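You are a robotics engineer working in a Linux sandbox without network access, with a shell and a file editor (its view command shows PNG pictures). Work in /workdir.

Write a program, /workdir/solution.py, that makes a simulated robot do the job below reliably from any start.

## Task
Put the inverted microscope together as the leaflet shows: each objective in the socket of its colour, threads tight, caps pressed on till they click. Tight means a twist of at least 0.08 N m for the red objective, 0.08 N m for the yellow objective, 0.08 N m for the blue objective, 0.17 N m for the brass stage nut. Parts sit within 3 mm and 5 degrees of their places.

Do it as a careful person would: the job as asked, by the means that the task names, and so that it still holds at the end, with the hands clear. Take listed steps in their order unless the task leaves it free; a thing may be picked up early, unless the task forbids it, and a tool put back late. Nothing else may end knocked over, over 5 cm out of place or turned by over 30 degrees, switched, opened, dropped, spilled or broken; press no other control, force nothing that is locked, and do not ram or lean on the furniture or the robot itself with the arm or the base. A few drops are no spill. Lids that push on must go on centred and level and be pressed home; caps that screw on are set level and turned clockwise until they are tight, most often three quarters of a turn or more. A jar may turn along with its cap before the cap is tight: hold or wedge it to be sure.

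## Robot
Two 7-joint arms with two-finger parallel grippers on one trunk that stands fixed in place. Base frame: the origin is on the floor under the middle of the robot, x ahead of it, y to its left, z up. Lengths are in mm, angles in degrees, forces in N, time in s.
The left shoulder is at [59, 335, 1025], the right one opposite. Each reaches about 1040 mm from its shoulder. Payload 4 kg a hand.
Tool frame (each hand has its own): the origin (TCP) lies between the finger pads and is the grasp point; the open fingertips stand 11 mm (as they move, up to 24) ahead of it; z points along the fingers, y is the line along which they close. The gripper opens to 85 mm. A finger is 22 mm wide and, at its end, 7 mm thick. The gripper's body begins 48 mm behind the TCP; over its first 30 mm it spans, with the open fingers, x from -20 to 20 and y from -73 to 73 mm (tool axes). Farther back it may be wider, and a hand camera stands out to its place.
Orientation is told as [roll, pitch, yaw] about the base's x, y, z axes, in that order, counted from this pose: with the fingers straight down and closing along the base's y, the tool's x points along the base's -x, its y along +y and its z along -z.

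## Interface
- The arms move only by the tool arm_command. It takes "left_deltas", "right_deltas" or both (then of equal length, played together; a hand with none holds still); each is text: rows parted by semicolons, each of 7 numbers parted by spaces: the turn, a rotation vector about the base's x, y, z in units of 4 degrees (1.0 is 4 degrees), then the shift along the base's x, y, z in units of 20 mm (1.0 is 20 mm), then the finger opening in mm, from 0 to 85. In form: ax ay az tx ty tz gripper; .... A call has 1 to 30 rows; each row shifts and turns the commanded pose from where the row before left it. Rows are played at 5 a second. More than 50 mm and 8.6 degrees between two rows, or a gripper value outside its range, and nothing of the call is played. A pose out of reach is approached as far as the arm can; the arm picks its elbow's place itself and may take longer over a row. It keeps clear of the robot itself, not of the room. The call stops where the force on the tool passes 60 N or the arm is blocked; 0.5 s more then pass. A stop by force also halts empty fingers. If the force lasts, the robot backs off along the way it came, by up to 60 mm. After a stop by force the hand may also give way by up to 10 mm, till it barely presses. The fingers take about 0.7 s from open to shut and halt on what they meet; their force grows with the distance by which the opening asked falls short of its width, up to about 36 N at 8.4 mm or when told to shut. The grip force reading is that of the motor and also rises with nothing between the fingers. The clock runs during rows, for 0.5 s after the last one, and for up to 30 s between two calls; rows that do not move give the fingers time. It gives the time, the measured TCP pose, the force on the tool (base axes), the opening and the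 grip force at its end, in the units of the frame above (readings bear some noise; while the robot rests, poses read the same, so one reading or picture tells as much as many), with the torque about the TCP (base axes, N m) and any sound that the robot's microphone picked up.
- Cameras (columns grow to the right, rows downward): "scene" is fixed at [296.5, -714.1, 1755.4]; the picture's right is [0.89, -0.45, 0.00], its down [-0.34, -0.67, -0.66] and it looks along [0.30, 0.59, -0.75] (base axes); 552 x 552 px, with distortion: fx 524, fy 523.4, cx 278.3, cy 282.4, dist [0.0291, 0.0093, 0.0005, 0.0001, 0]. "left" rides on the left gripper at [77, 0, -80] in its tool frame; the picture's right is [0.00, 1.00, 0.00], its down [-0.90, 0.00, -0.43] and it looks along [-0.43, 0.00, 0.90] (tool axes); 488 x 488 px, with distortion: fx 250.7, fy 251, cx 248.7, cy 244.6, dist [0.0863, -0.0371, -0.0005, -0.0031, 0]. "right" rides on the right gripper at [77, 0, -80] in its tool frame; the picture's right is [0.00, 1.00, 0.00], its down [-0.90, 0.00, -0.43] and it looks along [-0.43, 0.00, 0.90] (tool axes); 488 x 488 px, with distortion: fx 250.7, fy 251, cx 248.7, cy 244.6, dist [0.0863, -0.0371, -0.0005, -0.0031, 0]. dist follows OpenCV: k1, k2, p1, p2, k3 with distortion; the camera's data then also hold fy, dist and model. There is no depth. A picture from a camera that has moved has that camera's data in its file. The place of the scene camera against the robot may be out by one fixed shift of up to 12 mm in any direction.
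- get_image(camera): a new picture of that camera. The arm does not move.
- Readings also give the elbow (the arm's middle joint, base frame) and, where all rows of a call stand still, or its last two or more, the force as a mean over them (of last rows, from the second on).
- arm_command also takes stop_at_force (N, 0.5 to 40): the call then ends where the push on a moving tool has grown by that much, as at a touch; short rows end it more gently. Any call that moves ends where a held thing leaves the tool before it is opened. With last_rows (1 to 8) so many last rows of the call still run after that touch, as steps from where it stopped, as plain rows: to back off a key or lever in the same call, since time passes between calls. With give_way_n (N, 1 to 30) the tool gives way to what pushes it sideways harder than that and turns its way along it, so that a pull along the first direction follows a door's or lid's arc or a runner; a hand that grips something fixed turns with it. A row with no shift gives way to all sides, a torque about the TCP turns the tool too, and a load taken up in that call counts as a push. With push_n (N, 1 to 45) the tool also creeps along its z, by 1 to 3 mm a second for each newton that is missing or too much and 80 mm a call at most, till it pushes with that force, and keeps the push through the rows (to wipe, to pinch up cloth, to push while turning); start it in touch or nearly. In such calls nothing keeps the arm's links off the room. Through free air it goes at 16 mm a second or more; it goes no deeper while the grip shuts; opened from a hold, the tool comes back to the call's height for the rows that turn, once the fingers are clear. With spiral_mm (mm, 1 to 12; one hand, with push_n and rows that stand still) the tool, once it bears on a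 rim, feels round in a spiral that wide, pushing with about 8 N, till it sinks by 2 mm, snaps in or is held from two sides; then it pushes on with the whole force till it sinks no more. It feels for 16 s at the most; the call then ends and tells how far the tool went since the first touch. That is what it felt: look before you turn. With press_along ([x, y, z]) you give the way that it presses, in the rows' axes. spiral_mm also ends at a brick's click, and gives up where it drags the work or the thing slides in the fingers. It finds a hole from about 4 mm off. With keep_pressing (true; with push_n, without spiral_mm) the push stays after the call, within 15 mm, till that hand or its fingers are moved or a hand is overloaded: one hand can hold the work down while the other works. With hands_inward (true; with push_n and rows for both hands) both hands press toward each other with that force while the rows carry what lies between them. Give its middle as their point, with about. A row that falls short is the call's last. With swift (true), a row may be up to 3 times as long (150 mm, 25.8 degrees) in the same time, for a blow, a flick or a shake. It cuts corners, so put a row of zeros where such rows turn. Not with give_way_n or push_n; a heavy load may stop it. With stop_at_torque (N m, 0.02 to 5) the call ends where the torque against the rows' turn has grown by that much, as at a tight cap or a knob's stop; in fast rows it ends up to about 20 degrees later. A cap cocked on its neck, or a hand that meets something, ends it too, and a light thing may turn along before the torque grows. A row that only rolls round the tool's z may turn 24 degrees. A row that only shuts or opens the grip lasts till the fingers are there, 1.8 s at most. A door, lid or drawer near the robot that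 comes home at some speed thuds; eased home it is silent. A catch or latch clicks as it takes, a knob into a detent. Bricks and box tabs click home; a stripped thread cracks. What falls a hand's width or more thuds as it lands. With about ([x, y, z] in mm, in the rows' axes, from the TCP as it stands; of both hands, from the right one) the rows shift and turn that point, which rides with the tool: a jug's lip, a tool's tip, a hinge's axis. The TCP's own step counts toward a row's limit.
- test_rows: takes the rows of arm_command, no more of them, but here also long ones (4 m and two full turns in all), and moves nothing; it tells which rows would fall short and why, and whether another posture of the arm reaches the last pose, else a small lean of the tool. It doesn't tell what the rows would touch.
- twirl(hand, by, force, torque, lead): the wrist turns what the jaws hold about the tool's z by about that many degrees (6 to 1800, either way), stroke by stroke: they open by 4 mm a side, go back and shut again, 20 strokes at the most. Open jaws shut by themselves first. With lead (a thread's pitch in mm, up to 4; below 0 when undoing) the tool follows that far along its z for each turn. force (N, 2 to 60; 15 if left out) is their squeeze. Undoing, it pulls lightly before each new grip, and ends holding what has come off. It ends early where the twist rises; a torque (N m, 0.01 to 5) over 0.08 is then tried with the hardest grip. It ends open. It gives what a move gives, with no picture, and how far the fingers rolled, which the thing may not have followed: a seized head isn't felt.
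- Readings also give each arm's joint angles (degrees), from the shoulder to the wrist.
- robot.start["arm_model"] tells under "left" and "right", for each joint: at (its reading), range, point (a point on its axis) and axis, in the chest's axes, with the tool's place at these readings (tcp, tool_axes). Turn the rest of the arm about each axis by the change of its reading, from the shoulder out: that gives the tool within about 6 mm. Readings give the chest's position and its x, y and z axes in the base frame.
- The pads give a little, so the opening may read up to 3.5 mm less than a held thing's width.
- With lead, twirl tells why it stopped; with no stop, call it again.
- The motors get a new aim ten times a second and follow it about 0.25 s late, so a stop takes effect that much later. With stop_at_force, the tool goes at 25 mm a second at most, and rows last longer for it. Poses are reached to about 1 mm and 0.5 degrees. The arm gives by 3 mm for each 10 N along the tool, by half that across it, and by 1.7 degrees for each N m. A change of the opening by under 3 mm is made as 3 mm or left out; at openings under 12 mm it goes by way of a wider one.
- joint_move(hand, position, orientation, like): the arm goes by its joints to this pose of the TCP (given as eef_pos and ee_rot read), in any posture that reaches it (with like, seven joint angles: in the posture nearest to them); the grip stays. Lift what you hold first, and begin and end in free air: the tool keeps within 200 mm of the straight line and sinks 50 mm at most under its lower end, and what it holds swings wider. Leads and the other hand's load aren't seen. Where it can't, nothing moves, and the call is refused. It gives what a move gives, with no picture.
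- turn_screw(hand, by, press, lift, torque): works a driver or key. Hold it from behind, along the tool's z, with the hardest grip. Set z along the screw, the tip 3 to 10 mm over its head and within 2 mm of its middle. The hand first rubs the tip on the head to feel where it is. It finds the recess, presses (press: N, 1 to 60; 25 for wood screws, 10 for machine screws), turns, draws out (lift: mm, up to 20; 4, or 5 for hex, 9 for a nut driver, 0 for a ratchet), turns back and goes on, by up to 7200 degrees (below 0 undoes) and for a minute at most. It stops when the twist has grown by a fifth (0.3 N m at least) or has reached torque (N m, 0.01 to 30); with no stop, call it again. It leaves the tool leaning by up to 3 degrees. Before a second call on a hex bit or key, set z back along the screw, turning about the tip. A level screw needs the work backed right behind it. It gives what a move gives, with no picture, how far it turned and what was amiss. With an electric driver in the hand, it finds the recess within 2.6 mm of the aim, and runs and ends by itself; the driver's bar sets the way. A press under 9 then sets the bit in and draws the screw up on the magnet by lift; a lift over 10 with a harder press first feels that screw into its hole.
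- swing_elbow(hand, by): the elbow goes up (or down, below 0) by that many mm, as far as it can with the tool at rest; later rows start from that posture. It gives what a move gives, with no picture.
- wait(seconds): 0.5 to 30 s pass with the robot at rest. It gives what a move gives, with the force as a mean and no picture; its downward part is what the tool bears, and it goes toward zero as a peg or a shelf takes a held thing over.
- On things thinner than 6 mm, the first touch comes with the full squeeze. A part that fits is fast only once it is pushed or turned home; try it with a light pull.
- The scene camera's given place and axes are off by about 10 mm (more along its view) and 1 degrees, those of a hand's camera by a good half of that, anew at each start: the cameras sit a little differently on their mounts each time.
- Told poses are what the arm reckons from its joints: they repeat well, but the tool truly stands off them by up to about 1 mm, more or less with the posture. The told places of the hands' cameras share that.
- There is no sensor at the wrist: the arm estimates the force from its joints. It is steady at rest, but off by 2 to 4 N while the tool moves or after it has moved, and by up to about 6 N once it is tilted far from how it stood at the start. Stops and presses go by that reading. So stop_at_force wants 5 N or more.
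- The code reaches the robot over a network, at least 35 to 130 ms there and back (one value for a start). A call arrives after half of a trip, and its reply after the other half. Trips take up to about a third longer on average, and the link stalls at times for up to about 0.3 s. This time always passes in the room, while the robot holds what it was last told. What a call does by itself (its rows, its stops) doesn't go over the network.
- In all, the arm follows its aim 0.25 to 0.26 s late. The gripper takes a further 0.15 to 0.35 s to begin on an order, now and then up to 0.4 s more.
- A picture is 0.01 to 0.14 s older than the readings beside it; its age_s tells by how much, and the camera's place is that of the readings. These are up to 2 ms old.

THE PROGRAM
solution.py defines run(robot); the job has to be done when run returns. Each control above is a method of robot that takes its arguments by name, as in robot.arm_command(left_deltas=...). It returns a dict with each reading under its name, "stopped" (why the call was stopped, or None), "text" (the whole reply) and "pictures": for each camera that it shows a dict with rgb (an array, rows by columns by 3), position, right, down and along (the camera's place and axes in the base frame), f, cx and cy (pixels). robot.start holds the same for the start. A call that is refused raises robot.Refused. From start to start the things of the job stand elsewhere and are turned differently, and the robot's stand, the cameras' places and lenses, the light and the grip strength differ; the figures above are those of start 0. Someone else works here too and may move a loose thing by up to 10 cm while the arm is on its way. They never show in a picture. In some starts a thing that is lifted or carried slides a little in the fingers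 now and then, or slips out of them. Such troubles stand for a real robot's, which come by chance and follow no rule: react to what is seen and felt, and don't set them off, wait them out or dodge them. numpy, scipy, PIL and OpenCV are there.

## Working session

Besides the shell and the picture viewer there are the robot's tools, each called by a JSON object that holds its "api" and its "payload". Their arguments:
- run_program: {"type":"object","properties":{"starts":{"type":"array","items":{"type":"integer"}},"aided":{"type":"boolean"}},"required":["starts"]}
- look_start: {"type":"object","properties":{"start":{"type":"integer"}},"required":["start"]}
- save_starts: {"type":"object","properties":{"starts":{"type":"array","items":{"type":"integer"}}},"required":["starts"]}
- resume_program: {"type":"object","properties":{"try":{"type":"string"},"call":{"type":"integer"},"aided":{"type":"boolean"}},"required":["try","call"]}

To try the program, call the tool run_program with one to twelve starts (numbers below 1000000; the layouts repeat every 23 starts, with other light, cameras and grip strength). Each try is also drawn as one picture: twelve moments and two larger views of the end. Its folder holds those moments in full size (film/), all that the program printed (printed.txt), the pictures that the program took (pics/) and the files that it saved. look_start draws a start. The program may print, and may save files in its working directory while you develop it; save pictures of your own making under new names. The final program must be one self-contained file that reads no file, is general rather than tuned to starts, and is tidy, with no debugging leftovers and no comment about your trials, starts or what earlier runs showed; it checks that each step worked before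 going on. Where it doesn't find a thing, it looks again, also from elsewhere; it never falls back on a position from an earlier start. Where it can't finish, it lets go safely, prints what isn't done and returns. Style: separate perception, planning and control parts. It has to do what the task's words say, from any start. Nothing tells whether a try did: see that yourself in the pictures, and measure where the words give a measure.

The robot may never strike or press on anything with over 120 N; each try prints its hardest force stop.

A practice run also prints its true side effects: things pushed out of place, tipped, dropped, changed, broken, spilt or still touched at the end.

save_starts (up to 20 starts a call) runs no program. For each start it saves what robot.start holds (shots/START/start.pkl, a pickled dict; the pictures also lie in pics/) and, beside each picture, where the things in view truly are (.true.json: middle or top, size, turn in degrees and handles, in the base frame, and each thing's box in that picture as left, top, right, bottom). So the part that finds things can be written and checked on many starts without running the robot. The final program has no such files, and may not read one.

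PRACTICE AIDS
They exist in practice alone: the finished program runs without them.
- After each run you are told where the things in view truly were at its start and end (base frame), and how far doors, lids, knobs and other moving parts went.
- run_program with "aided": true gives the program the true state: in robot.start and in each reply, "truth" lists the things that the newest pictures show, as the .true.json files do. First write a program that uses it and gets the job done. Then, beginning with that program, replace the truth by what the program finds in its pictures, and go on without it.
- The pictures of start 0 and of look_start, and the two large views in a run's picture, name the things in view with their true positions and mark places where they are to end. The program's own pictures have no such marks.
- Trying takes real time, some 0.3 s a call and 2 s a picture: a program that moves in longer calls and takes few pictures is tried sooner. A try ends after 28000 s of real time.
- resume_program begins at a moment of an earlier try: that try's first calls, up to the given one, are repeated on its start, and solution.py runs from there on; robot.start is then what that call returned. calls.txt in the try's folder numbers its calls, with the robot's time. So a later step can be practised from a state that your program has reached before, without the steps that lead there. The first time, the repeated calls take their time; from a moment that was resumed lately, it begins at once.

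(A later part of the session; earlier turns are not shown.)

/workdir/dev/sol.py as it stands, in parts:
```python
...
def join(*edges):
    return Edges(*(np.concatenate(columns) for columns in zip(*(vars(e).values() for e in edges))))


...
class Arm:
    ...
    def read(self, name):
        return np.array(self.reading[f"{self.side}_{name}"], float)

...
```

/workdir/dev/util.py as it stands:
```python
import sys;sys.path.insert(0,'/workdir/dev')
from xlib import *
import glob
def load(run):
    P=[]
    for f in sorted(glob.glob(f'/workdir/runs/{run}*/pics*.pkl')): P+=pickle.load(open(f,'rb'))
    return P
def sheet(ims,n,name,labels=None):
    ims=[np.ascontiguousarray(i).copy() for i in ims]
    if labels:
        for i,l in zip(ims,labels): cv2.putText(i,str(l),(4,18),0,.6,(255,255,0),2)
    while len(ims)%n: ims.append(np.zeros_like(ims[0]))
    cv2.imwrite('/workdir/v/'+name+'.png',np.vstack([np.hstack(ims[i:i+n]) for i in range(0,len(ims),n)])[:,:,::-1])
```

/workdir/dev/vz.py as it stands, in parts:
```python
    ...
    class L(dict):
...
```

{"api": "run_program", "payload": {"starts": [3,5,6,7,8,9,10,11,12,14,18,19], "aided": true}}

```text
start 3: the simulator could not run this start; take another

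start 5: the program ran to its end; ended at 1310 s after 629 calls; force stops 0; side effects: none; picture: runs/017_start5/film.png
truly, at the start (base frame, mm): stage plate middle [596.0, 350.0, 925.0], turned -84.0 degrees; blue dish ring middle [683.0, 567.0, 908.0], turned -71.0 degrees; pink culture dish middle [707.0, 388.0, 906.0], turned -66.0 degrees; binocular head middle [585.0, -47.0, 941.0], turned -89.0 degrees; eyepiece middle [692.0, -200.0, 926.0], turned -77.0 degrees; eyepiece middle [637.0, -212.0, 926.0], turned -65.0 degrees; lamp pillar middle [729.0, -21.0, 994.0], turned -74.0 degrees; condenser middle [714.0, -123.0, 928.0], turned -99.0 degrees; green filter middle [676.0, -318.0, 906.0], turned -100.0 degrees; red objective middle [486.0, 357.0, 923.0], turned -85.0 degrees; yellow objective middle [490.0, 307.0, 927.0], turned -85.0 degrees; blue objective middle [481.0, 406.0, 931.0], turned -85.0 degrees; black socket stopper middle [494.0, 257.0, 916.0], turned -85.0 degrees; brass stage nut middle [461.0, 572.0, 908.0], turned -89.0 degrees; brass stage nut middle [585.0, 571.0, 908.0], turned -77.0 degrees; grey eyecup middle [575.0, -220.0, 908.0], turned -79.0 degrees
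truly, at the end (base frame, mm): stage plate middle [623.0, 373.0, 913.0], turned 114.0 degrees; blue dish ring middle [683.0, 567.0, 908.0], turned -71.0 degrees; pink culture dish middle [707.0, 388.0, 906.0], turned -66.0 degrees; binocular head middle [522.0, 145.0, 1037.0], turned -83.0 degrees; eyepiece middle [491.0, 110.0, 1071.0], turned -64.0 degrees; eyepiece middle [484.0, 171.0, 1071.0], turned -30.0 degrees; lamp pillar middle [720.0, 168.0, 1054.0], turned -83.0 degrees; condenser middle [675.0, 163.0, 1133.0], turned -89.0 degrees; red objective middle [640.0, 191.0, 989.0], turned -48.0 degrees; yellow objective middle [677.0, 163.0, 993.0], turned -80.0 degrees; blue objective middle [648.0, 126.0, 997.0], turned -84.0 degrees; black socket stopper middle [612.0, 155.0, 982.0], turned -75.0 degrees; brass stage nut middle [461.0, 574.0, 908.0], turned -88.0 degrees; brass stage nut middle [541.0, 606.0, 908.0], turned -76.0 degrees; grey eyecup middle [474.0, 107.0, 1092.0], turned -66.0 degrees; grey eyecup middle [466.0, 169.0, 1092.0], turned -55.0 degrees
stage plate: the left arm was stopped: stopped in row 8 (left hand): the held thing left the tool; the commanded pose is now the measured one
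stage plate: it is nowhere to be seen
stage plate: it is nowhere to be seen
brass stage nut: it slipped in the fingers
brass stage nut: it slipped in the fingers
brass stage nut: it slipped in the fingers
brass stage nut: it slipped in the fingers
brass stage nut: the fingers did not close on it
brass stage nut: it slipped in the fingers
The microscope is assembled.

start 6: the simulator could not run this start; take another

start 7: the program ran to its end; ended at 1451 s after 664 calls; force stops 0; side effects: none; picture: runs/017_start7/film.png
truly, at the start (base frame, mm): stage plate middle [631.0, 387.0, 925.0], turned -88.0 degrees; blue dish ring middle [733.0, 556.0, 908.0], turned -117.0 degrees; pink culture dish middle [722.0, 479.0, 906.0], turned -78.0 degrees; binocular head middle [555.0, -26.0, 941.0], turned -113.0 degrees; eyepiece middle [625.0, -135.0, 926.0], turned -81.0 degrees; eyepiece middle [626.0, -209.0, 926.0], turned -96.0 degrees; lamp pillar middle [718.0, -42.0, 994.0], turned -83.0 degrees; condenser middle [758.0, -146.0, 928.0], turned -95.0 degrees; green filter middle [667.0, -290.0, 906.0], turned -123.0 degrees; red objective middle [518.0, 357.0, 923.0], turned -98.0 degrees; yellow objective middle [512.0, 307.0, 927.0], turned -98.0 degrees; blue objective middle [525.0, 406.0, 931.0], turned -98.0 degrees; black socket stopper middle [505.0, 258.0, 916.0], turned -98.0 degrees; brass stage nut middle [452.0, 559.0, 908.0], turned -77.0 degrees; brass stage nut middle [573.0, 538.0, 908.0], turned -96.0 degrees; grey eyecup middle [554.0, -236.0, 908.0], turned -81.0 degrees
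truly, at the end (base frame, mm): stage plate middle [675.0, 148.0, 1039.0], turned -86.0 degrees; blue dish ring middle [675.0, 148.0, 1039.0], turned -158.0 degrees; pink culture dish middle [676.0, 148.0, 1049.0], turned -98.0 degrees; binocular head middle [519.0, 136.0, 1037.0], turned -85.0 degrees; eyepiece middle [481.0, 164.0, 1071.0], turned -66.0 degrees; eyepiece middle [487.0, 102.0, 1071.0], turned -67.0 degrees; lamp pillar middle [718.0, 150.0, 1054.0], turned -86.0 degrees; condenser middle [673.0, 147.0, 1133.0], turned -94.0 degrees; green filter middle [672.0, 146.0, 1164.0], turned -102.0 degrees; black socket stopper middle [609.0, 143.0, 982.0], turned -78.0 degrees; brass stage nut middle [670.0, 217.0, 1044.0], turned -84.0 degrees; brass stage nut middle [574.0, 536.0, 908.0], turned -96.0 degrees; grey eyecup middle [464.0, 162.0, 1092.0], turned -66.0 degrees; grey eyecup middle [469.0, 101.0, 1092.0], turned -77.0 degrees; red port cap middle [545.0, 138.0, 1056.0], turned -99.0 degrees; lamp house middle [672.0, 147.0, 1181.0], turned -63.0 degrees
brass stage nut: it slipped in the fingers
brass stage nut: it slipped in the fingers
brass stage nut: it slipped in the fingers
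grey eyecup: it slipped in the fingers
The microscope is assembled.

start 8: the program ran to its end; ended at 1540 s after 615 calls; force stops 0; side effects: none; picture: runs/017_start8/film.png
truly, at the start (base frame, mm): stage plate middle [634.0, 309.0, 925.0], turned -92.0 degrees; blue dish ring middle [657.0, 484.0, 908.0], turned -98.0 degrees; pink culture dish middle [738.0, 348.0, 906.0], turned -63.0 degrees; binocular head middle [527.0, -56.0, 941.0], turned -82.0 degrees; eyepiece middle [556.0, -150.0, 926.0], turned -77.0 degrees; eyepiece middle [581.0, -260.0, 926.0], turned -70.0 degrees; lamp pillar middle [765.0, -120.0, 994.0], turned -96.0 degrees; condenser middle [622.0, -146.0, 928.0], turned -81.0 degrees; green filter middle [652.0, -386.0, 906.0], turned -102.0 degrees; red objective middle [532.0, 350.0, 923.0], turned -89.0 degrees; yellow objective middle [533.0, 300.0, 927.0], turned -89.0 degrees; blue objective middle [531.0, 400.0, 931.0], turned -89.0 degrees; black socket stopper middle [534.0, 250.0, 916.0], turned -89.0 degrees; brass stage nut middle [522.0, 463.0, 908.0], turned -94.0 degrees; brass stage nut middle [546.0, 523.0, 908.0], turned -90.0 degrees; grey eyecup middle [522.0, -280.0, 908.0], turned -82.0 degrees
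truly, at the end (base frame, mm): stage plate middle [681.0, 91.0, 1039.0], turned -89.0 degrees; blue dish ring middle [682.0, 91.0, 1039.0], turned -128.0 degrees; pink culture dish middle [681.0, 91.0, 1049.0], turned -82.0 degrees; binocular head middle [526.0, 90.0, 1037.0], turned -89.0 degrees; eyepiece middle [492.0, 58.0, 1071.0], turned -65.0 degrees; eyepiece middle [491.0, 120.0, 1071.0], turned -43.0 degrees; lamp pillar middle [725.0, 92.0, 1054.0], turned -89.0 degrees; condenser middle [680.0, 92.0, 1133.0], turned -70.0 degrees; green filter middle [680.0, 92.0, 1164.0], turned -80.0 degrees; red objective middle [649.0, 124.0, 989.0], turned -53.0 degrees; blue objective middle [650.0, 58.0, 997.0], turned -83.0 degrees; black socket stopper middle [616.0, 90.0, 982.0], turned -80.0 degrees; brass stage nut middle [681.0, 161.0, 1044.0], turned -142.0 degrees; brass stage nut middle [683.0, 21.0, 1044.0], turned -95.0 degrees; grey eyecup middle [474.0, 58.0, 1092.0], turned -70.0 degrees; grey eyecup middle [473.0, 120.0, 1092.0], turned -54.0 degrees
The microscope is assembled.

start 9: the simulator could not run this start; take another

start 10: the program ran to its end; ended at 1427 s after 582 calls; force stops 0; side effects: none; picture: runs/017_start10/film.png
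truly, at the start (base frame, mm): stage plate middle [581.0, 460.0, 925.0], turned -79.0 degrees; blue dish ring middle [626.0, 617.0, 908.0], turned -93.0 degrees; pink culture dish middle [686.0, 501.0, 906.0], turned -115.0 degrees; binocular head middle [586.0, 37.0, 941.0], turned -95.0 degrees; eyepiece middle [597.0, -56.0, 926.0], turned -90.0 degrees; eyepiece middle [672.0, -93.0, 926.0], turned -103.0 degrees; lamp pillar middle [736.0, 58.0, 994.0], turned -87.0 degrees; condenser middle [765.0, -75.0, 928.0], turned -100.0 degrees; green filter middle [608.0, -123.0, 906.0], turned -107.0 degrees; red objective middle [437.0, 459.0, 923.0], turned -83.0 degrees; yellow objective middle [444.0, 409.0, 927.0], turned -83.0 degrees; blue objective middle [431.0, 509.0, 931.0], turned -83.0 degrees; black socket stopper middle [450.0, 360.0, 916.0], turned -83.0 degrees; brass stage nut middle [402.0, 590.0, 908.0], turned -68.0 degrees; brass stage nut middle [516.0, 621.0, 908.0], turned -47.0 degrees; grey eyecup middle [551.0, -161.0, 908.0], turned -81.0 degrees
truly, at the end (base frame, mm): stage plate middle [657.0, 226.0, 1039.0], turned -81.0 degrees; blue dish ring middle [658.0, 226.0, 1039.0], turned -123.0 degrees; pink culture dish middle [657.0, 226.0, 1049.0], turned -135.0 degrees; binocular head middle [504.0, 201.0, 1037.0], turned -81.0 degrees; eyepiece middle [475.0, 165.0, 1071.0], turned -81.0 degrees; eyepiece middle [465.0, 226.0, 1071.0], turned -83.0 degrees; lamp pillar middle [701.0, 233.0, 1054.0], turned -81.0 degrees; condenser middle [656.0, 225.0, 1133.0], turned -80.0 degrees; black socket stopper middle [593.0, 215.0, 982.0], turned -73.0 degrees; brass stage nut middle [647.0, 295.0, 1044.0], turned -115.0 degrees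; brass stage nut middle [669.0, 157.0, 1044.0], turned -50.0 degrees; grey eyecup middle [457.0, 162.0, 1092.0], turned -68.0 degrees; grey eyecup middle [447.0, 223.0, 1092.0], turned -40.0 degrees; red port cap middle [530.0, 206.0, 1056.0], turned -75.0 degrees; lamp house middle [656.0, 225.0, 1181.0], turned -30.0 degrees; lens holder middle [440.0, 434.0, 905.0], turned -83.0 degrees
grey eyecup: the fingers did not close on it
The microscope is assembled.

start 11: the simulator could not run this start; take another

start 12: the program ran to its end; ended at 1564 s after 614 calls; force stops 0; side effects: inv port on the floor; picture: runs/017_start12/film.png
truly, at the start (base frame, mm): stage plate middle [581.0, 435.0, 925.0], turned -77.0 degrees; blue dish ring middle [677.0, 629.0, 908.0], turned -84.0 degrees; pink culture dish middle [681.0, 515.0, 906.0], turned -63.0 degrees; binocular head middle [589.0, 18.0, 941.0], turned -82.0 degrees; eyepiece middle [692.0, -114.0, 926.0], turned -102.0 degrees; eyepiece middle [614.0, -173.0, 926.0], turned -76.0 degrees; lamp pillar middle [726.0, 4.0, 994.0], turned -82.0 degrees; condenser middle [771.0, -141.0, 928.0], turned -106.0 degrees; green filter middle [630.0, -272.0, 906.0], turned -66.0 degrees; red objective middle [462.0, 405.0, 923.0], turned -73.0 degrees; yellow objective middle [476.0, 357.0, 927.0], turned -73.0 degrees; blue objective middle [447.0, 452.0, 931.0], turned -73.0 degrees; black socket stopper middle [491.0, 309.0, 916.0], turned -73.0 degrees; brass stage nut middle [557.0, 586.0, 908.0], turned -109.0 degrees; brass stage nut middle [493.0, 617.0, 908.0], turned -67.0 degrees; grey eyecup middle [549.0, -198.0, 908.0], turned -79.0 degrees
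truly, at the end (base frame, mm): 
binocular head: the left arm was stopped: stopped in row 8 (left hand): the held thing left the tool; the commanded pose is now the measured one
eyepiece: it is nowhere to be seen
eyepiece: it is nowhere to be seen
eyepiece: it is nowhere to be seen
red cap: it is nowhere to be seen
red cap: it is nowhere to be seen
red cap: it is nowhere to be seen
condenser: the left arm was stopped: stopped in row 6 (left hand): the held thing left the tool; the commanded pose is now the measured one
condenser: it is nowhere to be seen
condenser: it is nowhere to be seen
The microscope is assembled.

start 14: the program ran to its end; ended at 1894 s after 785 calls; force stops 0; side effects: inv ocular0 on the floor; inv ocular1 on the floor; picture: runs/017_start14/film.png
truly, at the start (base frame, mm): stage plate middle [714.0, -115.0, 925.0], turned -123.0 degrees; blue dish ring middle [888.0, -28.0, 908.0], turned -128.0 degrees; pink culture dish middle [817.0, -170.0, 906.0], turned -123.0 degrees; binocular head middle [393.0, -386.0, 941.0], turned -115.0 degrees; eyepiece middle [357.0, -506.0, 926.0], turned -132.0 degrees; eyepiece middle [322.0, -552.0, 926.0], turned -142.0 degrees; lamp pillar middle [583.0, -546.0, 994.0], turned -93.0 degrees; condenser middle [437.0, -585.0, 928.0], turned -99.0 degrees; green filter middle [321.0, -688.0, 906.0], turned -115.0 degrees; red objective middle [613.0, -59.0, 923.0], turned -134.0 degrees; yellow objective middle [578.0, -95.0, 927.0], turned -134.0 degrees; blue objective middle [648.0, -24.0, 931.0], turned -134.0 degrees; black socket stopper middle [543.0, -131.0, 916.0], turned -134.0 degrees; brass stage nut middle [662.0, 46.0, 908.0], turned -150.0 degrees; brass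 stage nut middle [703.0, 25.0, 908.0], turned -125.0 degrees; grey eyecup middle [285.0, -600.0, 908.0], turned -103.0 degrees
truly, at the end (base frame, mm): stage plate middle [617.0, -328.0, 1039.0], turned -126.0 degrees; blue dish ring middle [618.0, -328.0, 1039.0], turned -139.0 degrees; pink culture dish middle [618.0, -329.0, 1049.0], turned -123.0 degrees; lamp pillar middle [652.0, -354.0, 1054.0], turned -127.0 degrees; condenser middle [616.0, -327.0, 1133.0], turned -79.0 degrees; red objective middle [611.0, -282.0, 989.0], turned -110.0 degrees; blue objective middle [571.0, -335.0, 997.0], turned 177.0 degrees; black socket stopper middle [565.0, -289.0, 982.0], turned -175.0 degrees; brass stage nut middle [576.0, -384.0, 1044.0], turned -176.0 degrees; brass stage nut middle [659.0, -272.0, 1044.0], turned -134.0 degrees; grey eyecup middle [286.0, -601.0, 908.0], turned -100.0 degrees; grey eyecup middle [224.0, -539.0, 908.0], turned -118.0 degrees; red port cap middle [328.0, -471.0, 907.0], turned -168.0 degrees; lamp house middle [615.0, -327.0, 1181.0], turned -108.0 degrees; pillar holder middle [607.0, -547.0, 927.0], turned -93.0 degrees
brass stage nut: it is no longer where it was
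eyepiece: it does not sit in its place
eyepiece: it is no longer where it was
eyepiece: it is no longer where it was
red cap: it met nothing where its seat should be
red cap: it met nothing where its seat should be
red cap: it met nothing where its seat should be
grey eyecup: it met nothing where its seat should be
grey eyecup: it met nothing where its seat should be
grey eyecup: it met nothing where its seat should be
The microscope is assembled.

start 18: the program ran to its end; ended at 1492 s after 661 calls; force stops 0; side effects: none; picture: runs/017_start18/film.png
truly, at the start (base frame, mm): stage plate middle [604.0, 345.0, 925.0], turned -85.0 degrees; blue dish ring middle [679.0, 514.0, 908.0], turned -82.0 degrees; pink culture dish middle [724.0, 367.0, 906.0], turned -67.0 degrees; binocular head middle [527.0, -14.0, 941.0], turned -85.0 degrees; eyepiece middle [607.0, -172.0, 926.0], turned -95.0 degrees; eyepiece middle [602.0, -103.0, 926.0], turned -117.0 degrees; lamp pillar middle [747.0, -51.0, 994.0], turned -66.0 degrees; condenser middle [669.0, -170.0, 928.0], turned -84.0 degrees; green filter middle [593.0, -289.0, 906.0], turned -83.0 degrees; red objective middle [498.0, 425.0, 923.0], turned -87.0 degrees; yellow objective middle [501.0, 375.0, 927.0], turned -87.0 degrees; blue objective middle [495.0, 475.0, 931.0], turned -87.0 degrees; black socket stopper middle [504.0, 325.0, 916.0], turned -87.0 degrees; brass stage nut middle [489.0, 576.0, 908.0], turned -120.0 degrees; brass stage nut middle [565.0, 549.0, 908.0], turned -84.0 degrees; grey eyecup middle [516.0, -221.0, 908.0], turned -99.0 degrees
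truly, at the end (base frame, mm): stage plate middle [676.0, 144.0, 1039.0], turned -86.0 degrees; blue dish ring middle [675.0, 143.0, 1039.0], turned -113.0 degrees; pink culture dish middle [675.0, 143.0, 1049.0], turned -87.0 degrees; binocular head middle [520.0, 135.0, 1037.0], turned -86.0 degrees; eyepiece middle [487.0, 102.0, 1071.0], turned -75.0 degrees; eyepiece middle [483.0, 164.0, 1071.0], turned -131.0 degrees; lamp pillar middle [719.0, 147.0, 1054.0], turned -86.0 degrees; condenser middle [674.0, 144.0, 1133.0], turned -74.0 degrees; black socket stopper middle [610.0, 140.0, 982.0], turned -77.0 degrees; brass stage nut middle [672.0, 214.0, 1044.0], turned -114.0 degrees; grey eyecup middle [466.0, 163.0, 1092.0], turned -74.0 degrees; grey eyecup middle [470.0, 101.0, 1092.0], turned -47.0 degrees; red port cap middle [547.0, 137.0, 1056.0], turned -66.0 degrees; lamp house middle [673.0, 144.0, 1181.0], turned -62.0 degrees; lens holder middle [499.0, 400.0, 905.0], turned -87.0 degrees; stage rest middle [604.0, 345.0, 907.0], turned -85.0 degrees
brass stage nut: it slipped in the fingers
brass stage nut: it slipped in the fingers
brass stage nut: it slipped in the fingers
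binocular head: the left arm was stopped: stopped in row 5 (left hand): the held thing left the tool; the commanded pose is now the measured one
The microscope is assembled.

start 19: the simulator could not run this start; take another
```

```bash
cd /workdir; ls -d runs/017*; du -sh runs/017* | head -20; df -h . | tail -1; ls runs/017_start3 2>/dev/null; cat > dev/nt.py <<'E'
import sys,glob,re
# nt.py RUN parts...
t=open(glob.glob(f'/workdir/runs/{sys.argv[1]}/notes.txt')[0]).read()
for b in t.split('== ')[1:]:
    if b.split()[0] in sys.argv[2:]:
        print('==',sys.argv[1],' | '.join(re.sub(' +',' ',l.strip())[:110] for l in b.replace('; the commanded pose is now the measured one','').replace("the held thing left the tool",'LEFT').replace("tool went since the first touch",'went').strip().split('\n')))
E
python dev/nt.py 017_start5 4 5; python dev/nt.py 017_start7 5 13 14; python dev/nt.py 017_start12 9 10 11 12 16; python dev/nt.py 017_start18 5 9 15;  python dev/nt.py 017_start14 9 10 11; python dev/nt.py 017_start10 13 14
```

```text
runs/017_start10
runs/017_start11
runs/017_start12
runs/017_start14
runs/017_start18
runs/017_start19
runs/017_start3
runs/017_start5
runs/017_start6
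runs/017_start7
runs/017_start8
runs/017_start9
124M	runs/017_start10
40M	runs/017_start11
153M	runs/017_start12
200M	runs/017_start14
153M	runs/017_start18
48M	runs/017_start19
36M	runs/017_start3
168M	runs/017_start5
31M	runs/017_start6
148M	runs/017_start7
112M	runs/017_start8
38M	runs/017_start9
/dev/vda        252G  4.1G   78G   6% /
pics
printed.txt
solution.py
== 017_start5 4 stage plate call 190 t 500.9 | attempt at call 190 | plan left 10.00 -83.93 -83.11 0 10.33 6.71 | close look 0.96 [596.25 349.92 914.24] [0.53 0.44] | width 10.00 29.8 0.95 | ! 198 {'stopped in row 8 (left hand)': 'LEFT'} | back out the left arm was stopped: stopped in row 8 (left hand): LEFT | in hand 0.09 0.22 [ 2.4 0. -1.73] [-0. 0.51 -0. ] | gone stage plate [594.45 350.84 914.24] | attempt at call 220 | attempt at call 238 | FAILED
== 017_start5 5 brass stage nut call 238 t 590.6 | attempt at call 238 | plan left 15.00 26.74 26.89 100 4.15 21.20 | close look 1.00 [461.03 572.87 900.04] [0.26 1.3 ] | width 24.80 29.7 0.99 | in hand 0.26 0.33 [ 0.35 0. -0.1 ] [-0. -0.22 -0. ] | back out it slipped in the fingers | in hand 0.94 0.94 [ 0.09 0. -0.05] [0. 0.33 0. ] | insert 0.03 [0.59 0.13] | attempt at call 275 | plan left 15.00 26.73 26.89 100 4.16 21.20 | close look 1.00 [460.76 573.27 900.04] [0.31 0.65] | width 24.80 30.2 0.98 | in hand 0.25 0.30 [0.26 0. 1.19] [-0. -0.18 0. ] | back out it slipped in the fingers | in hand 0.89 0.94 [0.12 0. 0.26] [0. 0.3 0. ] | insert -0.00 [0.71 0.53] | attempt at call 312 | plan left 15.00 26.72 26.90 100 4.16 21.20 | close look 1.00 [461. 574.57 900.04] [-0.04 1.15] | width 24.80 30.4 1.00 | in hand 0.22 0.34 [0.38 0. 0.98] [-0. -0.39 -0. ] | back out it slipped in the fingers | in hand 0.94 0.95 [0.05 0. 0.06] [-0. -0.05 -0. ] | insert -0.11 [-0.37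 -0.05] | FAILED
== 017_start7 5 brass stage nut call 222 t 553.5 | attempt at call 222 | plan left 15.00 24.23 24.21 100 4.11 27.89 | close look 1.00 [573.3 537.82 899.98] [0.38 0.72] | width 24.80 32.8 0.95 | in hand 0.17 0.29 [0.29 0. 0.56] [ 0. -0.05 0. ] | back out it slipped in the fingers | in hand 1.00 0.97 [-0.03 0. 0.14] [0. 0.08 0. ] | insert 0.19 [0.44 0.06] | attempt at call 259 | plan left 15.00 24.24 24.21 100 4.11 27.89 | close look 1.00 [573.84 537.48 899.98] [0.31 0.64] | width 24.80 33.7 1.00 | in hand 0.29 0.29 [0.08 0. 0.39] [-0. -0.06 0. ] | back out it slipped in the fingers | in hand 1.00 1.00 [ 0.25 0. -0.23] [-0. 0.03 0. ] | insert -0.29 [ 0.09 -0.1 ] | attempt at call 299 | plan left 15.00 24.25 24.22 100 4.12 27.88 | close look 1.00 [574.05 536.85 899.98] [0.16 0.53] | width 24.80 32.6 1.00 | in hand 0.07 0.28 [0.07 0. 0.92] [-0. -0.05 0. ] | back out it slipped in the fingers | in hand 1.00 1.00 [-0.05 0. 0.02] [-0. -0.21 -0. ] | insert -0.00 [ 0.39 -0.26] | FAILED
== 017_start7 13 grey eyecup call 497 t 1120.8 | attempt at call 497 | plan right 10.00 14.20 46.26 0 4.31 7.55 | close look 1.00 [ 553.61 -237.34 899.99] [-0.01 -0.86] | width 24.80 4.9 0.94 | in hand 0.32 0.43 [0.43 0. 0.98] [ 0. -0.58 -0. ] | back out it slipped in the fingers | in hand 0.41 0.50 [ 0.06 0. -0.91] [ 0. -1.86 0. ] | insert -0.79 [0.74 0.55] | attempt at call 538 | plan right 10.00 14.20 46.27 0 4.31 7.55 | close look 1.00 [ 553.67 -237.7 899.99] [-0.09 -0.58] | width 26.50 3.8 0.96 | in hand 0.72 0.74 [-0.19 0. 0.57] [-0. 1.54 0. ] | insert 0.14 [-0.15 0.43] | ! 556 {'heard': 'snap'} | press -1.86 18.45 True | TRUTH [-196.2 29.1 218.1] tilt 40 yaw -67.00 err [ 20.2 1.7 -27.5]
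== 017_start7 14 grey eyecup call 560 t 1227.7 | attempt at call 560 | plan right 10.00 4.21 46.25 0 4.34 7.38 | close look 1.00 [ 558.18 -329.31 899.99] [-0.23 0.17] | width 26.50 3.8 0.96 | in hand 0.58 0.77 [-0.03 0. -0.19] [0. 1.54 0. ] | insert 3.53 [ 1.04 -0.33] | ! 577 {'the right went': [2.6, -2.3, -2.1]} | after spiral -0.71 [ 0.45 -2.27] | ! 578 {'heard': 'snap'} | press -1.53 16.36 True | TRUTH [-175.9 31.6 192.1] tilt 40 yaw -68.00 err [ 3.8 -62.4 -1.9]
== 017_start12 9 binocular head call 378 t 1052.3 | attempt at call 378 | plan left 15.00 -82.40 -81.86 0 30.88 6.52 | close look 0.80 [604.15 19.21 900. ] [0.72 0.64] | width 30.10 37.8 0.76 | ! 386 {'stopped in row 8 (left hand)': 'LEFT'} | back out the left arm was stopped: stopped in row 8 (left hand): LEFT | in hand 0.25 0.40 [-0.87 0. -1.22] [-0. 1.89 -0. ] | ! 389 {'heard': 'thud, thud'} | gone binocular head [604.04 20.45 900. ] | gone eyepiece [ 613.41 -172.46 900.01] | gone red cap [ 531.52 -115.14 900.01] | gone grey eyecup [ 548.09 -199.61 900.01] | found binocular head 0.91 [ 570.19 -140.31 900. ] | found grey eyecup 0.88 [ 555.55 -212.41 900. ] | attempt at call 408 | plan left 30.00 34.03 -81.86 0 7.08 6.52 | close look 0.79 [ 570.14 -140.33 900. ] [-0.04 -0.02] | width 30.10 37.8 0.69 | in hand 0.45 0.59 [-0.06 0. 1.46] [ 0. 1.47 -0. ] | insert -0.36 [-0.41 -0.16] | inspect 0.71 [ 0.25 -0.57 0. ] | TRUTH [-122.9 -0.5 137. ] tilt 0 yaw -81.00 err [-0.6 -0.3 -0.5]
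== 017_start12 10 eyepiece call 427 t 1160.6 | attempt at call 427 | plan right 10.00 18.22 50.72 0 4.04 6.22 | close look 1.00 [ 691.47 -114.3 900.01] [-0.03 0.19] | width 30.70 38.2 1.00 | in hand 0.90 0.90 [-0.09 0. -0.75] [-0. -0.36 -0. ] | insert 0.59 [0.31 0.46] | inspect 1.00 [-0.59 0.21 -0.46] | TRUTH [-157.8 30.8 171. ] tilt 40 yaw -82.00 err [ 0.1 -0.5 -1.2]
== 017_start12 11 eyepiece call 448 t 1200.5 | attempt at call 448 | attempt at call 465 | attempt at call 483 | FAILED
== 017_start12 12 red cap call 483 t 1276.9 | attempt at call 483 | attempt at call 501 | attempt at call 519 | FAILED
== 017_start12 16 condenser call 561 t 1453.2 | attempt at call 561 | plan left 35.00 -31.75 -22.02 0 4.08 16.95 | close look 1.00 [ 771.05 -141.43 900.01] [0.43 0.66] | width 49.60 38.0 1.00 | ! 573 {'heard': 'thud', 'stopped in row 6 (left hand)': 'LEFT'} | back out the left arm was stopped: stopped in row 6 (left hand): LEFT | in hand 0.03 0.16 [ 0.09 0. -2.19] [-0. -0.02 -0. ] | gone condenser [ 769.46 -140.13 900.01] | attempt at call 595 | attempt at call 613 | FAILED
== 017_start18 5 brass stage nut call 221 t 558.7 | attempt at call 221 | plan left 15.00 23.44 23.61 90 4.02 29.54 | close look 1.00 [565.01 548.95 900. ] [-0.01 0.11] | width 24.40 32.0 0.99 | in hand 0.33 0.36 [0.03 0. 0.57] [ 0. -0.2 0. ] | back out it slipped in the fingers | in hand 1.00 0.97 [-0.04 0. -0.34] [0. 0.18 0. ] | insert 0.10 [0.47 0.47] | attempt at call 260 | plan left 15.00 23.43 23.60 90 4.02 29.54 | close look 1.00 [566.18 549. 900. ] [0.56 0.15] | width 24.40 32.1 1.00 | in hand 0.04 0.40 [-0.07 0. 1.7 ] [-0. -0.44 -0. ] | back out it slipped in the fingers | in hand 0.92 1.00 [0.06 0. 0.4 ] [ 0. 0.13 -0. ] | insert 0.33 [ 0.17 -0.36] | attempt at call 300 | plan left 15.00 23.42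 23.59 90 4.03 29.54 | close look 1.00 [566.71 547.77 900. ] [0.13 0.58] | width 24.00 32.1 1.00 | in hand 0.05 0.36 [0.18 0. 1.15] [-0. -0.48 -0. ] | back out it slipped in the fingers | in hand 0.91 1.00 [0.06 0. 0.69] [0. 1.39 0. ] | insert 1.81 [-0.16 1.4 ] | FAILED
== 017_start18 9 binocular head call 421 t 1006.6 | attempt at call 421 | plan left 5.00 -85.71 -86.41 0 6.00 6.55 | close look 0.85 [542.29 -13.05 900. ] [ 1.2 -0.07] | width 56.10 31.4 0.48 | ! 429 {'heard': 'thud', 'stopped in row 5 (left hand)': 'LEFT'} | back out the left arm was stopped: stopped in row 5 (left hand): LEFT | in hand 0.10 0.10 [-0. 0. 0.06] [ 0. -0.01 0. ] | gone binocular head [540.06 -14.45 900. ] | found binocular head 0.88 [540.42 -27.37 899.97] | attempt at call 451 | plan left 5.00 -78.58 -86.41 0 5.66 6.55 | close look 0.89 [542.25 -26.48 899.97] [1.83 0.9 ] | width 56.10 31.6 0.62 | in hand 0.71 0.76 [0.18 0. 0.15] [-0. -0.08 0. ] | insert 0.21 [ 0.14 -0.24] | inspect 0.80 [-0.51 0.27 -0. ] | TRUTH [-123.6 0.4 137. ] tilt 0 yaw -86.00 err [-0.6 -0.1 -0.6]
== 017_start18 15 lamp pillar call 582 t 1317.2 | attempt at call 582 | plan right 60.00 24.79 3.59 0 15.82 5.22 | close look 0.99 [798.84 -29.81 904. ] [ 0.36 -0.94] | width 38.10 31.5 0.99 | in hand 0.99 0.97 [-0.96 0. -1. ] [ 0. -0.38 0. ] | insert 45.48 [-0.52 -0.14] | insert 3.68 [ 0.6 -0.02] | ! 597 {'the right went': [-2.4, -0.4, -0.1]} | after spiral 1.30 [3.46 2.19] | inspect 0.96 [-0.69 -0.25 -0.01] | TRUTH [ 76. 1.6 154. ] tilt 1 yaw -86.00 err [-0.3 -2.2 -1. ]
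== 017_start14 9 binocular head call 381 t 1070.7 | attempt at call 381 | plan right 5.00 64.87 53.51 0 6.97 5.68 | close look 0.91 [ 406.99 -391.85 900.03] [1.58 0.1 ] | width 55.90 39.7 0.84 | in hand 0.74 0.82 [-0.82 0. 0.52] [-0. -0.52 -0. ] | insert -0.18 [0.45 0.4 ] | inspect 0.96 [ 0.56 -0.08 -0. ] | TRUTH [-122.7 -0.3 137. ] tilt 0 yaw -127.00 err [-0.1 0.7 -0.5]
== 017_start14 10 eyepiece call 397 t 1096.8 | attempt at call 397 | plan right 10.00 3.47 17.31 0 5.79 6.22 | close look 1.00 [ 322.28 -552.44 900.03] [0.45 0.43] | width 30.30 40.0 1.00 | in hand 0.85 1.00 [-0.1 0. -0.81] [ 0. -0.23 -0. ] | insert 1.31 [ 0.25 -0.32] | inspect 1.00 [-0.7 -0.3 -0.33] | TRUTH [-158.1 30.7 171. ] tilt 40 yaw -138.00 err [ 0.9 -1.1 -1.1]
== 017_start14 11 eyepiece call 420 t 1136.6 | attempt at call 420 | plan right 10.00 -26.53 6.02 0 4.13 6.44 | close look 1.00 [ 357.24 -505.85 900.03] [ 0.09 -0.09] | width 30.70 39.5 1.00 | in hand 0.29 1.00 [ 0.61 0. -1.66] [-0. -2.41 -0. ] | insert 24.50 [0.66 0.89] | ! 434 {'the right went': [12.7, -7.5, -16.1], 'stopped in row 2 (right hand)': 'it sank and bears again, or is | after spiral 2.99 [4.03 1.83] | ! 436 {'heard': 'thud, thud, thud, thud'} | inspect 0.00 [ 2.22 -0.38 1.69] | ! 438 {'heard': 'thud'} | again 0.00 [2.86 1.08 1.4 ] | attempt at call 458 | plan right 10.00 17.31 17.31 0 5.43 6.42 | close look nan [ 463.09 -249.45 1051.86] [-0. 0.] | back out it is no longer where it was | attempt at call 481 | plan right 10.00 17.31 6.11 0 5.44 6.44 | close look nan [ 463.09 -249.45 1051.86] [ 0. -0.] | back out it is no longer where it was | FAILED
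== 017_start10 13 grey eyecup call 427 t 1139.9 | attempt at call 427 | plan right 10.00 9.30 51.11 0 4.24 7.53 | close look 1.00 [ 647.9 -250.91 900. ] [-0.11 -0.42] | width 24.00 4.5 0.89 | back out the fingers did not close on it | attempt at call 458 | plan right 10.00 9.29 51.08 0 4.24 7.53 | close look 0.98 [ 648.24 -251.5 900. ] [ 0.26 -0.24] | width 25.90 3.2 1.00 | in hand 0.58 0.78 [-0.07 0. -0.66] [-0. 1.63 0. ] | insert 0.83 [0.44 0.21] | ! 474 {'heard': 'snap'} | press -4.32 24.69 True | TRUTH [-133.9 -364.7 8. ] tilt 0 yaw -81.00 err [-103.4 383.8 182.5]
== 017_start10 14 grey eyecup call 478 t 1225.8 | attempt at call 478 | plan right 10.00 19.31 51.39 0 4.20 7.39 | close look 1.00 [ 551.62 -161.36 900. ] [ 0.09 -0.18] | width 25.90 3.3 1.00 | in hand 0.81 0.84 [0.02 0. 0.39] [-0. 0.98 0. ] | insert 0.96 [ 0.94 -0.02] | ! 497 {'heard': 'snap'} | press -2.05 27.05 True | TRUTH [-197.5 -30.3 216. ] tilt 40 yaw -67.00 err [ 20.9 3.9 -26.4]
```

```bash
cd /workdir; free -m | head -2; for s in 3 6 9 11 19; do echo $s $(ls runs/017_start$s/pics/*.png | wc -l) $(head -c 200 runs/017_start$s/printed.txt); done; cat > dev/lg.sh <<'E'
#!/bin/bash
awk -v a=$2 -v b=$3 '$1+0>=a && $1+0<=b' /workdir/runs/$1/log.txt | sed 's/; the commanded pose is now the measured one//; s/stop_at_force/saf/; s/stopped in //' | cut -c1-${4:-200}
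E
chmod +x dev/lg.sh; dev/lg.sh 017_start12 383 390; echo; dev/lg.sh 017_start14 426 436; echo;  dev/lg.sh 017_start5 195 202; echo; dev/lg.sh 017_start12 570 573; dev/lg.sh 017_start18 426 429
```

```text
               total        used        free      shared  buff/cache   available
Mem:            3984         299        3754          13         110        3685
3 112 brass stage nut: it slipped in the fingers brass stage nut: it slipped in the fingers brass stage nut: it slipped in the fingers pink culture dish: it is no longer where it was
6 85
9 126 blue objective: the left arm was stopped: stopped in row 4 (left hand): the held thing left the tool; the commanded pose is now the measured one brass stage nut: it slipped in the fingers brass stage
11 127 brass stage nut: it slipped in the fingers brass stage nut: it slipped in the fingers brass stage nut: it slipped in the fingers binocular head: it slipped in the fingers binocular head: it slipped in
19 131 red objective: the left arm was stopped: stopped in row 4 (left hand): the held thing left the tool; the commanded pose is now the measured one brass stage nut: it slipped in the fingers brass stage n
383 1063.5 l 1  [614.6,25.6,971.0] [0.0,15.1,97.4] F [-0.1,1.8,1.6] T [-0.17,0.22,-0.03] w 30.1 37.8 q [14,43,-16,59,-1,69,56] 
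384 picture left
385 1065.8 l 8  [615.4,25.3,1021.1] [-0.1,15.0,97.4] F [0.6,1.0,-4.3] T [-0.08,0.02,-0.26] w 30.1 37.7 q [15,42,-16,52,-1,77,55] 
386 1067.7 l 8  [536.2,181.3,1104.0] [-0.1,15.5,97.9] F [0.1,1.7,0.9] T [-0.21,-0.15,-0.17] w 0.0 30.3 q [-3,22,-18,70,-7,82,69] {'stopped': 'row 8 (left hand): the held thing left the tool','stopped 
387 picture left
388 picture left
389 1069.3 l 1  [536.0,181.5,1104.4] [-0.2,15.6,97.9] F [0.1,1.7,1.1] T [-0.17,-0.08,-0.16] w 38.1 0.0 q [-3,22,-18,70,-7,82,69] {'heard': 'thud,thud'}
390 1071.7 l 9  [534.0,190.6,1188.3] [-0.2,15.6,97.9] F [0.4,0.3,1.1] T [-0.01,0.06,-0.17] w 38.1 0.1 q [-2,23,-18,54,-7,97,67] 

426 picture right
427 1151.5 r 5  [354.6,-504.7,977.9] [0.1,10.2,153.4] F [-0.1,1.1,-0.2] T [-0.17,0.03,-0.1] w 30.7 39.4 q [-16,2,15,119,-2,48,6] 
428 1156.8 r 23  [429.1,-167.8,1127.0] [26.6,42.6,-173.9] F [-3.6,-6.0,1.1] T [0.16,0.15,-0.18] w 30.3 39.8 q [34,5,-27,105,53,78,-81] 
429 picture right
430 1159.1 r 7  [414.6,-218.1,1109.2] [26.9,45.4,-172.4] F [-1.9,-1.4,0.8] T [0.05,0.1,-0.21] w 30.3 39.3 q [31,-1,-25,118,55,69,-84] 
431 1160.2 r 2  [415.3,-221.0,1107.1] [26.9,45.4,-172.4] F [-2.1,-1.5,2.2] T [0.14,0.26,-0.13] w 30.3 40.1 q [30,-1,-25,118,55,68,-84] 
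432 1161.4 r 3  [415.3,-221.2,1106.8] [26.9,45.4,-172.4] F [-2.0,-0.1,0.6] T [-0.13,0.09,-0.29] w 30.3 39.7 q [30,-1,-25,118,55,68,-84] 
433 1162.9 r 16 {'saf': 6} [416.8,-221.3,1105.4] [26.9,45.4,-172.4] F [-2.6,-1.0,1.3] T [-0.08,0.02,-0.18] w 30.3 39.9 q [30,-1,-25,118,55,68,-84] {'stopped': "row 4 (right hand): the force on the too
434 1169.3 r 2 {'push_n': 12,'spiral_mm': 4} [429.3,-229.0,1089.2] [28.4,47.6,-170.8] F [-2.1,-1.5,2.2] T [0.07,0.06,-0.14] w 30.3 39.4 q [30,0,-24,123,61,65,-90] {'stopped': 'row 2 (right hand): it s
435 1170.5 r 1  [430.4,-229.0,1089.3] [28.4,47.6,-170.8] F [-1.9,-2.0,1.0] T [0.03,-0.1,-0.07] w 39.2 0.0 q [30,0,-24,122,61,65,-90] 
436 1173.4 r 11  [420.8,-149.1,1129.1] [28.5,47.7,-170.7] F [-0.9,-0.5,-0.5] T [-0.08,-0.14,-0.34] w 39.6 0.0 q [38,7,-29,108,58,80,-89] {'heard': 'thud,thud,thud,thud'}

195 509.6 l 1  [545.8,348.1,948.3] [-0.1,10.0,95.7] F [-1.6,-0.5,-0.3] T [0.01,-0.32,0.05] w 10.0 29.8 q [-20,30,-18,87,0,63,88] 
196 picture left
197 511.2 l 4  [545.9,348.8,972.0] [0.4,9.8,95.8] F [-2.2,1.3,-9.0] T [-0.06,0.13,-0.2] w 10.4 29.5 q [-20,29,-19,84,0,68,88] 
198 513.3 l 10  [609.4,200.3,1080.0] [0.0,9.9,96.5] F [-1.6,2.1,0.1] T [-0.4,-0.31,0.0] w 0.0 24.3 q [0,35,-19,53,1,89,68] {'stopped': 'row 8 (left hand): the held thing left the tool','stopped in row
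199 picture left
200 picture left
201 514.7 l 1  [609.3,200.5,1079.9] [0.1,9.9,96.6] F [-1.0,2.1,0.0] T [-0.39,-0.24,0.01] w 18.8 0.0 q [0,35,-19,53,1,89,68] 
202 516.2 l 5  [608.5,206.8,1138.3] [0.1,9.9,96.6] F [-1.6,-0.5,-0.6] T [-0.09,-0.28,-0.03] w 18.8 0.0 q [0,36,-18,40,1,100,68] 

570 1471.4 l 1  [766.4,-138.0,961.7] [0.1,35.2,148.3] F [1.6,1.1,3.4] T [-0.01,0.45,-0.17] w 49.6 38.0 q [26,60,-25,37,29,50,-13] 
571 picture left
572 1473.5 l 5  [766.0,-138.3,985.2] [0.1,35.1,148.3] F [0.1,0.6,1.3] T [0.05,0.19,0.01] w 49.6 37.5 q [27,59,-25,33,28,54,-11] 
573 1475.8 l 21  [712.1,-100.0,1122.8] [0.2,35.3,148.5] F [1.0,-0.2,4.1] T [0.13,0.4,-0.1] w 0.0 22.7 q [25,46,-29,36,27,65,-11] {'stopped': 'row 6 (left hand): the held thing left the tool','heard': 
426 1017.9 l 1  [541.9,-13.2,949.8] [-0.3,5.0,95.2] F [-2.4,1.4,3.0] T [0.35,-0.22,-0.02] w 56.1 31.4 q [30,40,-5,66,0,70,50] 
427 picture left
428 1020.1 l 8  [542.7,-13.1,999.2] [-0.3,5.0,95.2] F [-0.6,1.4,-6.1] T [0.06,-0.19,-0.1] w 56.1 31.1 q [30,38,-5,59,0,78,49] 
429 1021.8 l 10  [540.0,40.3,1082.9] [-0.3,5.0,94.5] F [-1.0,0.0,-0.2] T [0.31,-0.06,-0.04] w 2.0 0.1 q [26,33,-4,54,-1,89,55] {'stopped': 'row 5 (left hand): the held thing left the tool','heard': 't
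```

```bash
cd /workdir/dev; cat > pv.py <<'E'
# pv.py run:n,n run:n ...  whole pictures
from vz import *
ims=[];L=[]
for a in sys.argv[1:]:
    r,ns=a.split(':');P,S=pickle.load(open(f'/workdir/runs/{r}/all.pkl','rb'))
    for n in ns.split(','):
        p=[p for p in P if p['n']>=int(n)][0];ims.append(cv2.resize((255*(p['rgb']/255.)**.8).astype('uint8'),(400,400),interpolation=cv2.INTER_AREA));L.append(r[9:]+':%d'%p['n'])
sheet(ims,min(4,len(ims)),'a',L)
E
python pv.py 017_start12:384,387,574,590 017_start14:429,437 017_start5:199,212 017_start7:231 017_start18:430
```

```text
Traceback (most recent call last):
  File "/workdir/dev/pv.py", line 2, in <module>
    from vz import *
  File "/workdir/dev/vz.py", line 1, in <module>
    import util,pickle,time,glob,sys
  File "/workdir/dev/util.py", line 2, in <module>
    from xlib import *
  File "/workdir/dev/xlib.py", line 2, in <module>
    from scipy.spatial.transform import Rotation as Rot
  File "scipy/spatial/_ckdtree.pyx", line 11, in init scipy.spatial._ckdtree
  File "/workdir/dev/nt.py", line 3, in <module>
    t=open(glob.glob(f'/workdir/runs/{sys.argv[1]}/notes.txt')[0]).read()
           ~~~~~~~~~~~~~~~~~~~~~~~~~~~~~~~~~~~~~~~~~~~~~~~~~~~^^^
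IndexError: list index out of range
```

View /workdir/v/a.png

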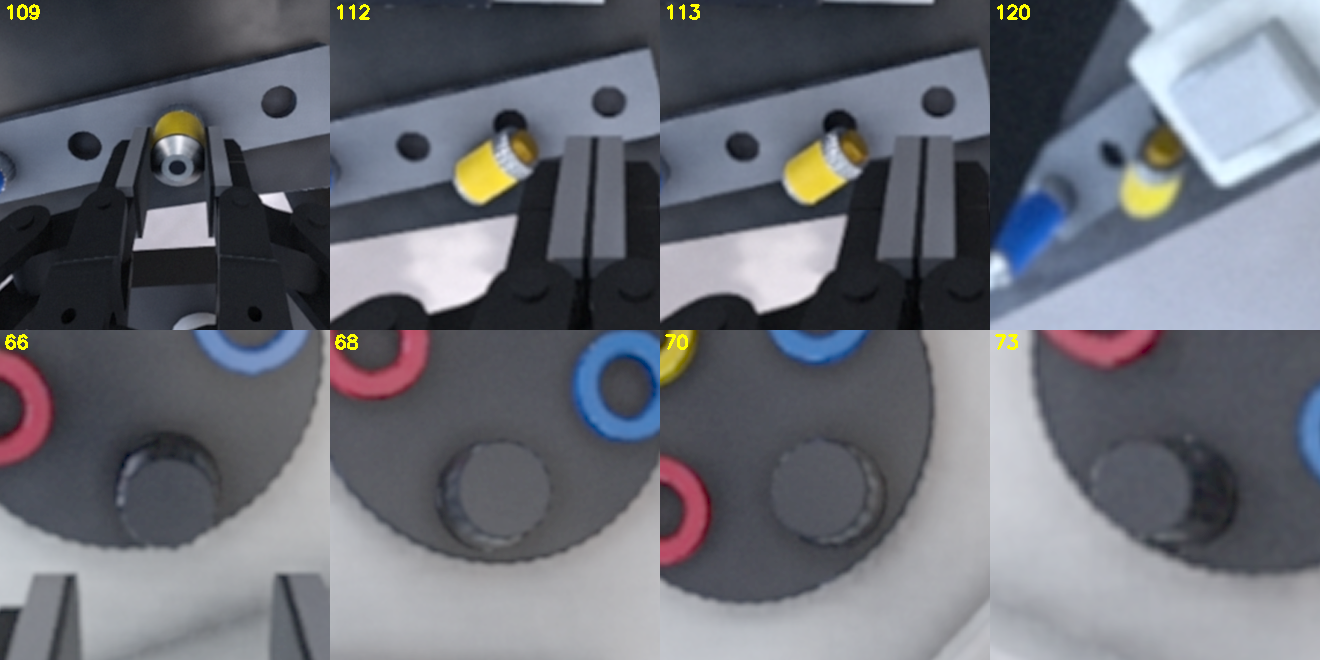

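```bash
cd /workdir/dev; mv nt.py notes.py; rm -rf __pycache__; python pv.py 017_start12:384,387,574,590 017_start14:429,437 017_start5:199,212 017_start7:231 017_start18:430; for s in 3 9 11 19; do echo $s; sort ../runs/017_start$s/printed.txt | uniq -c | cut -c1-110; done
```

```text
3
      3 brass stage nut: it slipped in the fingers
      1 pink culture dish: it is no longer where it was
9
      1 blue objective: the left arm was stopped: stopped in row 4 (left hand): the held thing left the tool; 
      2 brass stage nut: it slipped in the fingers
      1 brass stage nut: the left arm was stopped: stopped in row 4 (left hand): the held thing left the tool;
      1 eyepiece: it is no longer where it was
11
      2 binocular head: it slipped in the fingers
      3 brass stage nut: it slipped in the fingers
19
      3 brass stage nut: it slipped in the fingers
      1 brass stage nut: the left arm was stopped: stopped in row 4 (left hand): the held thing left the tool;
      1 red objective: the left arm was stopped: stopped in row 4 (left hand): the held thing left the tool; t
```

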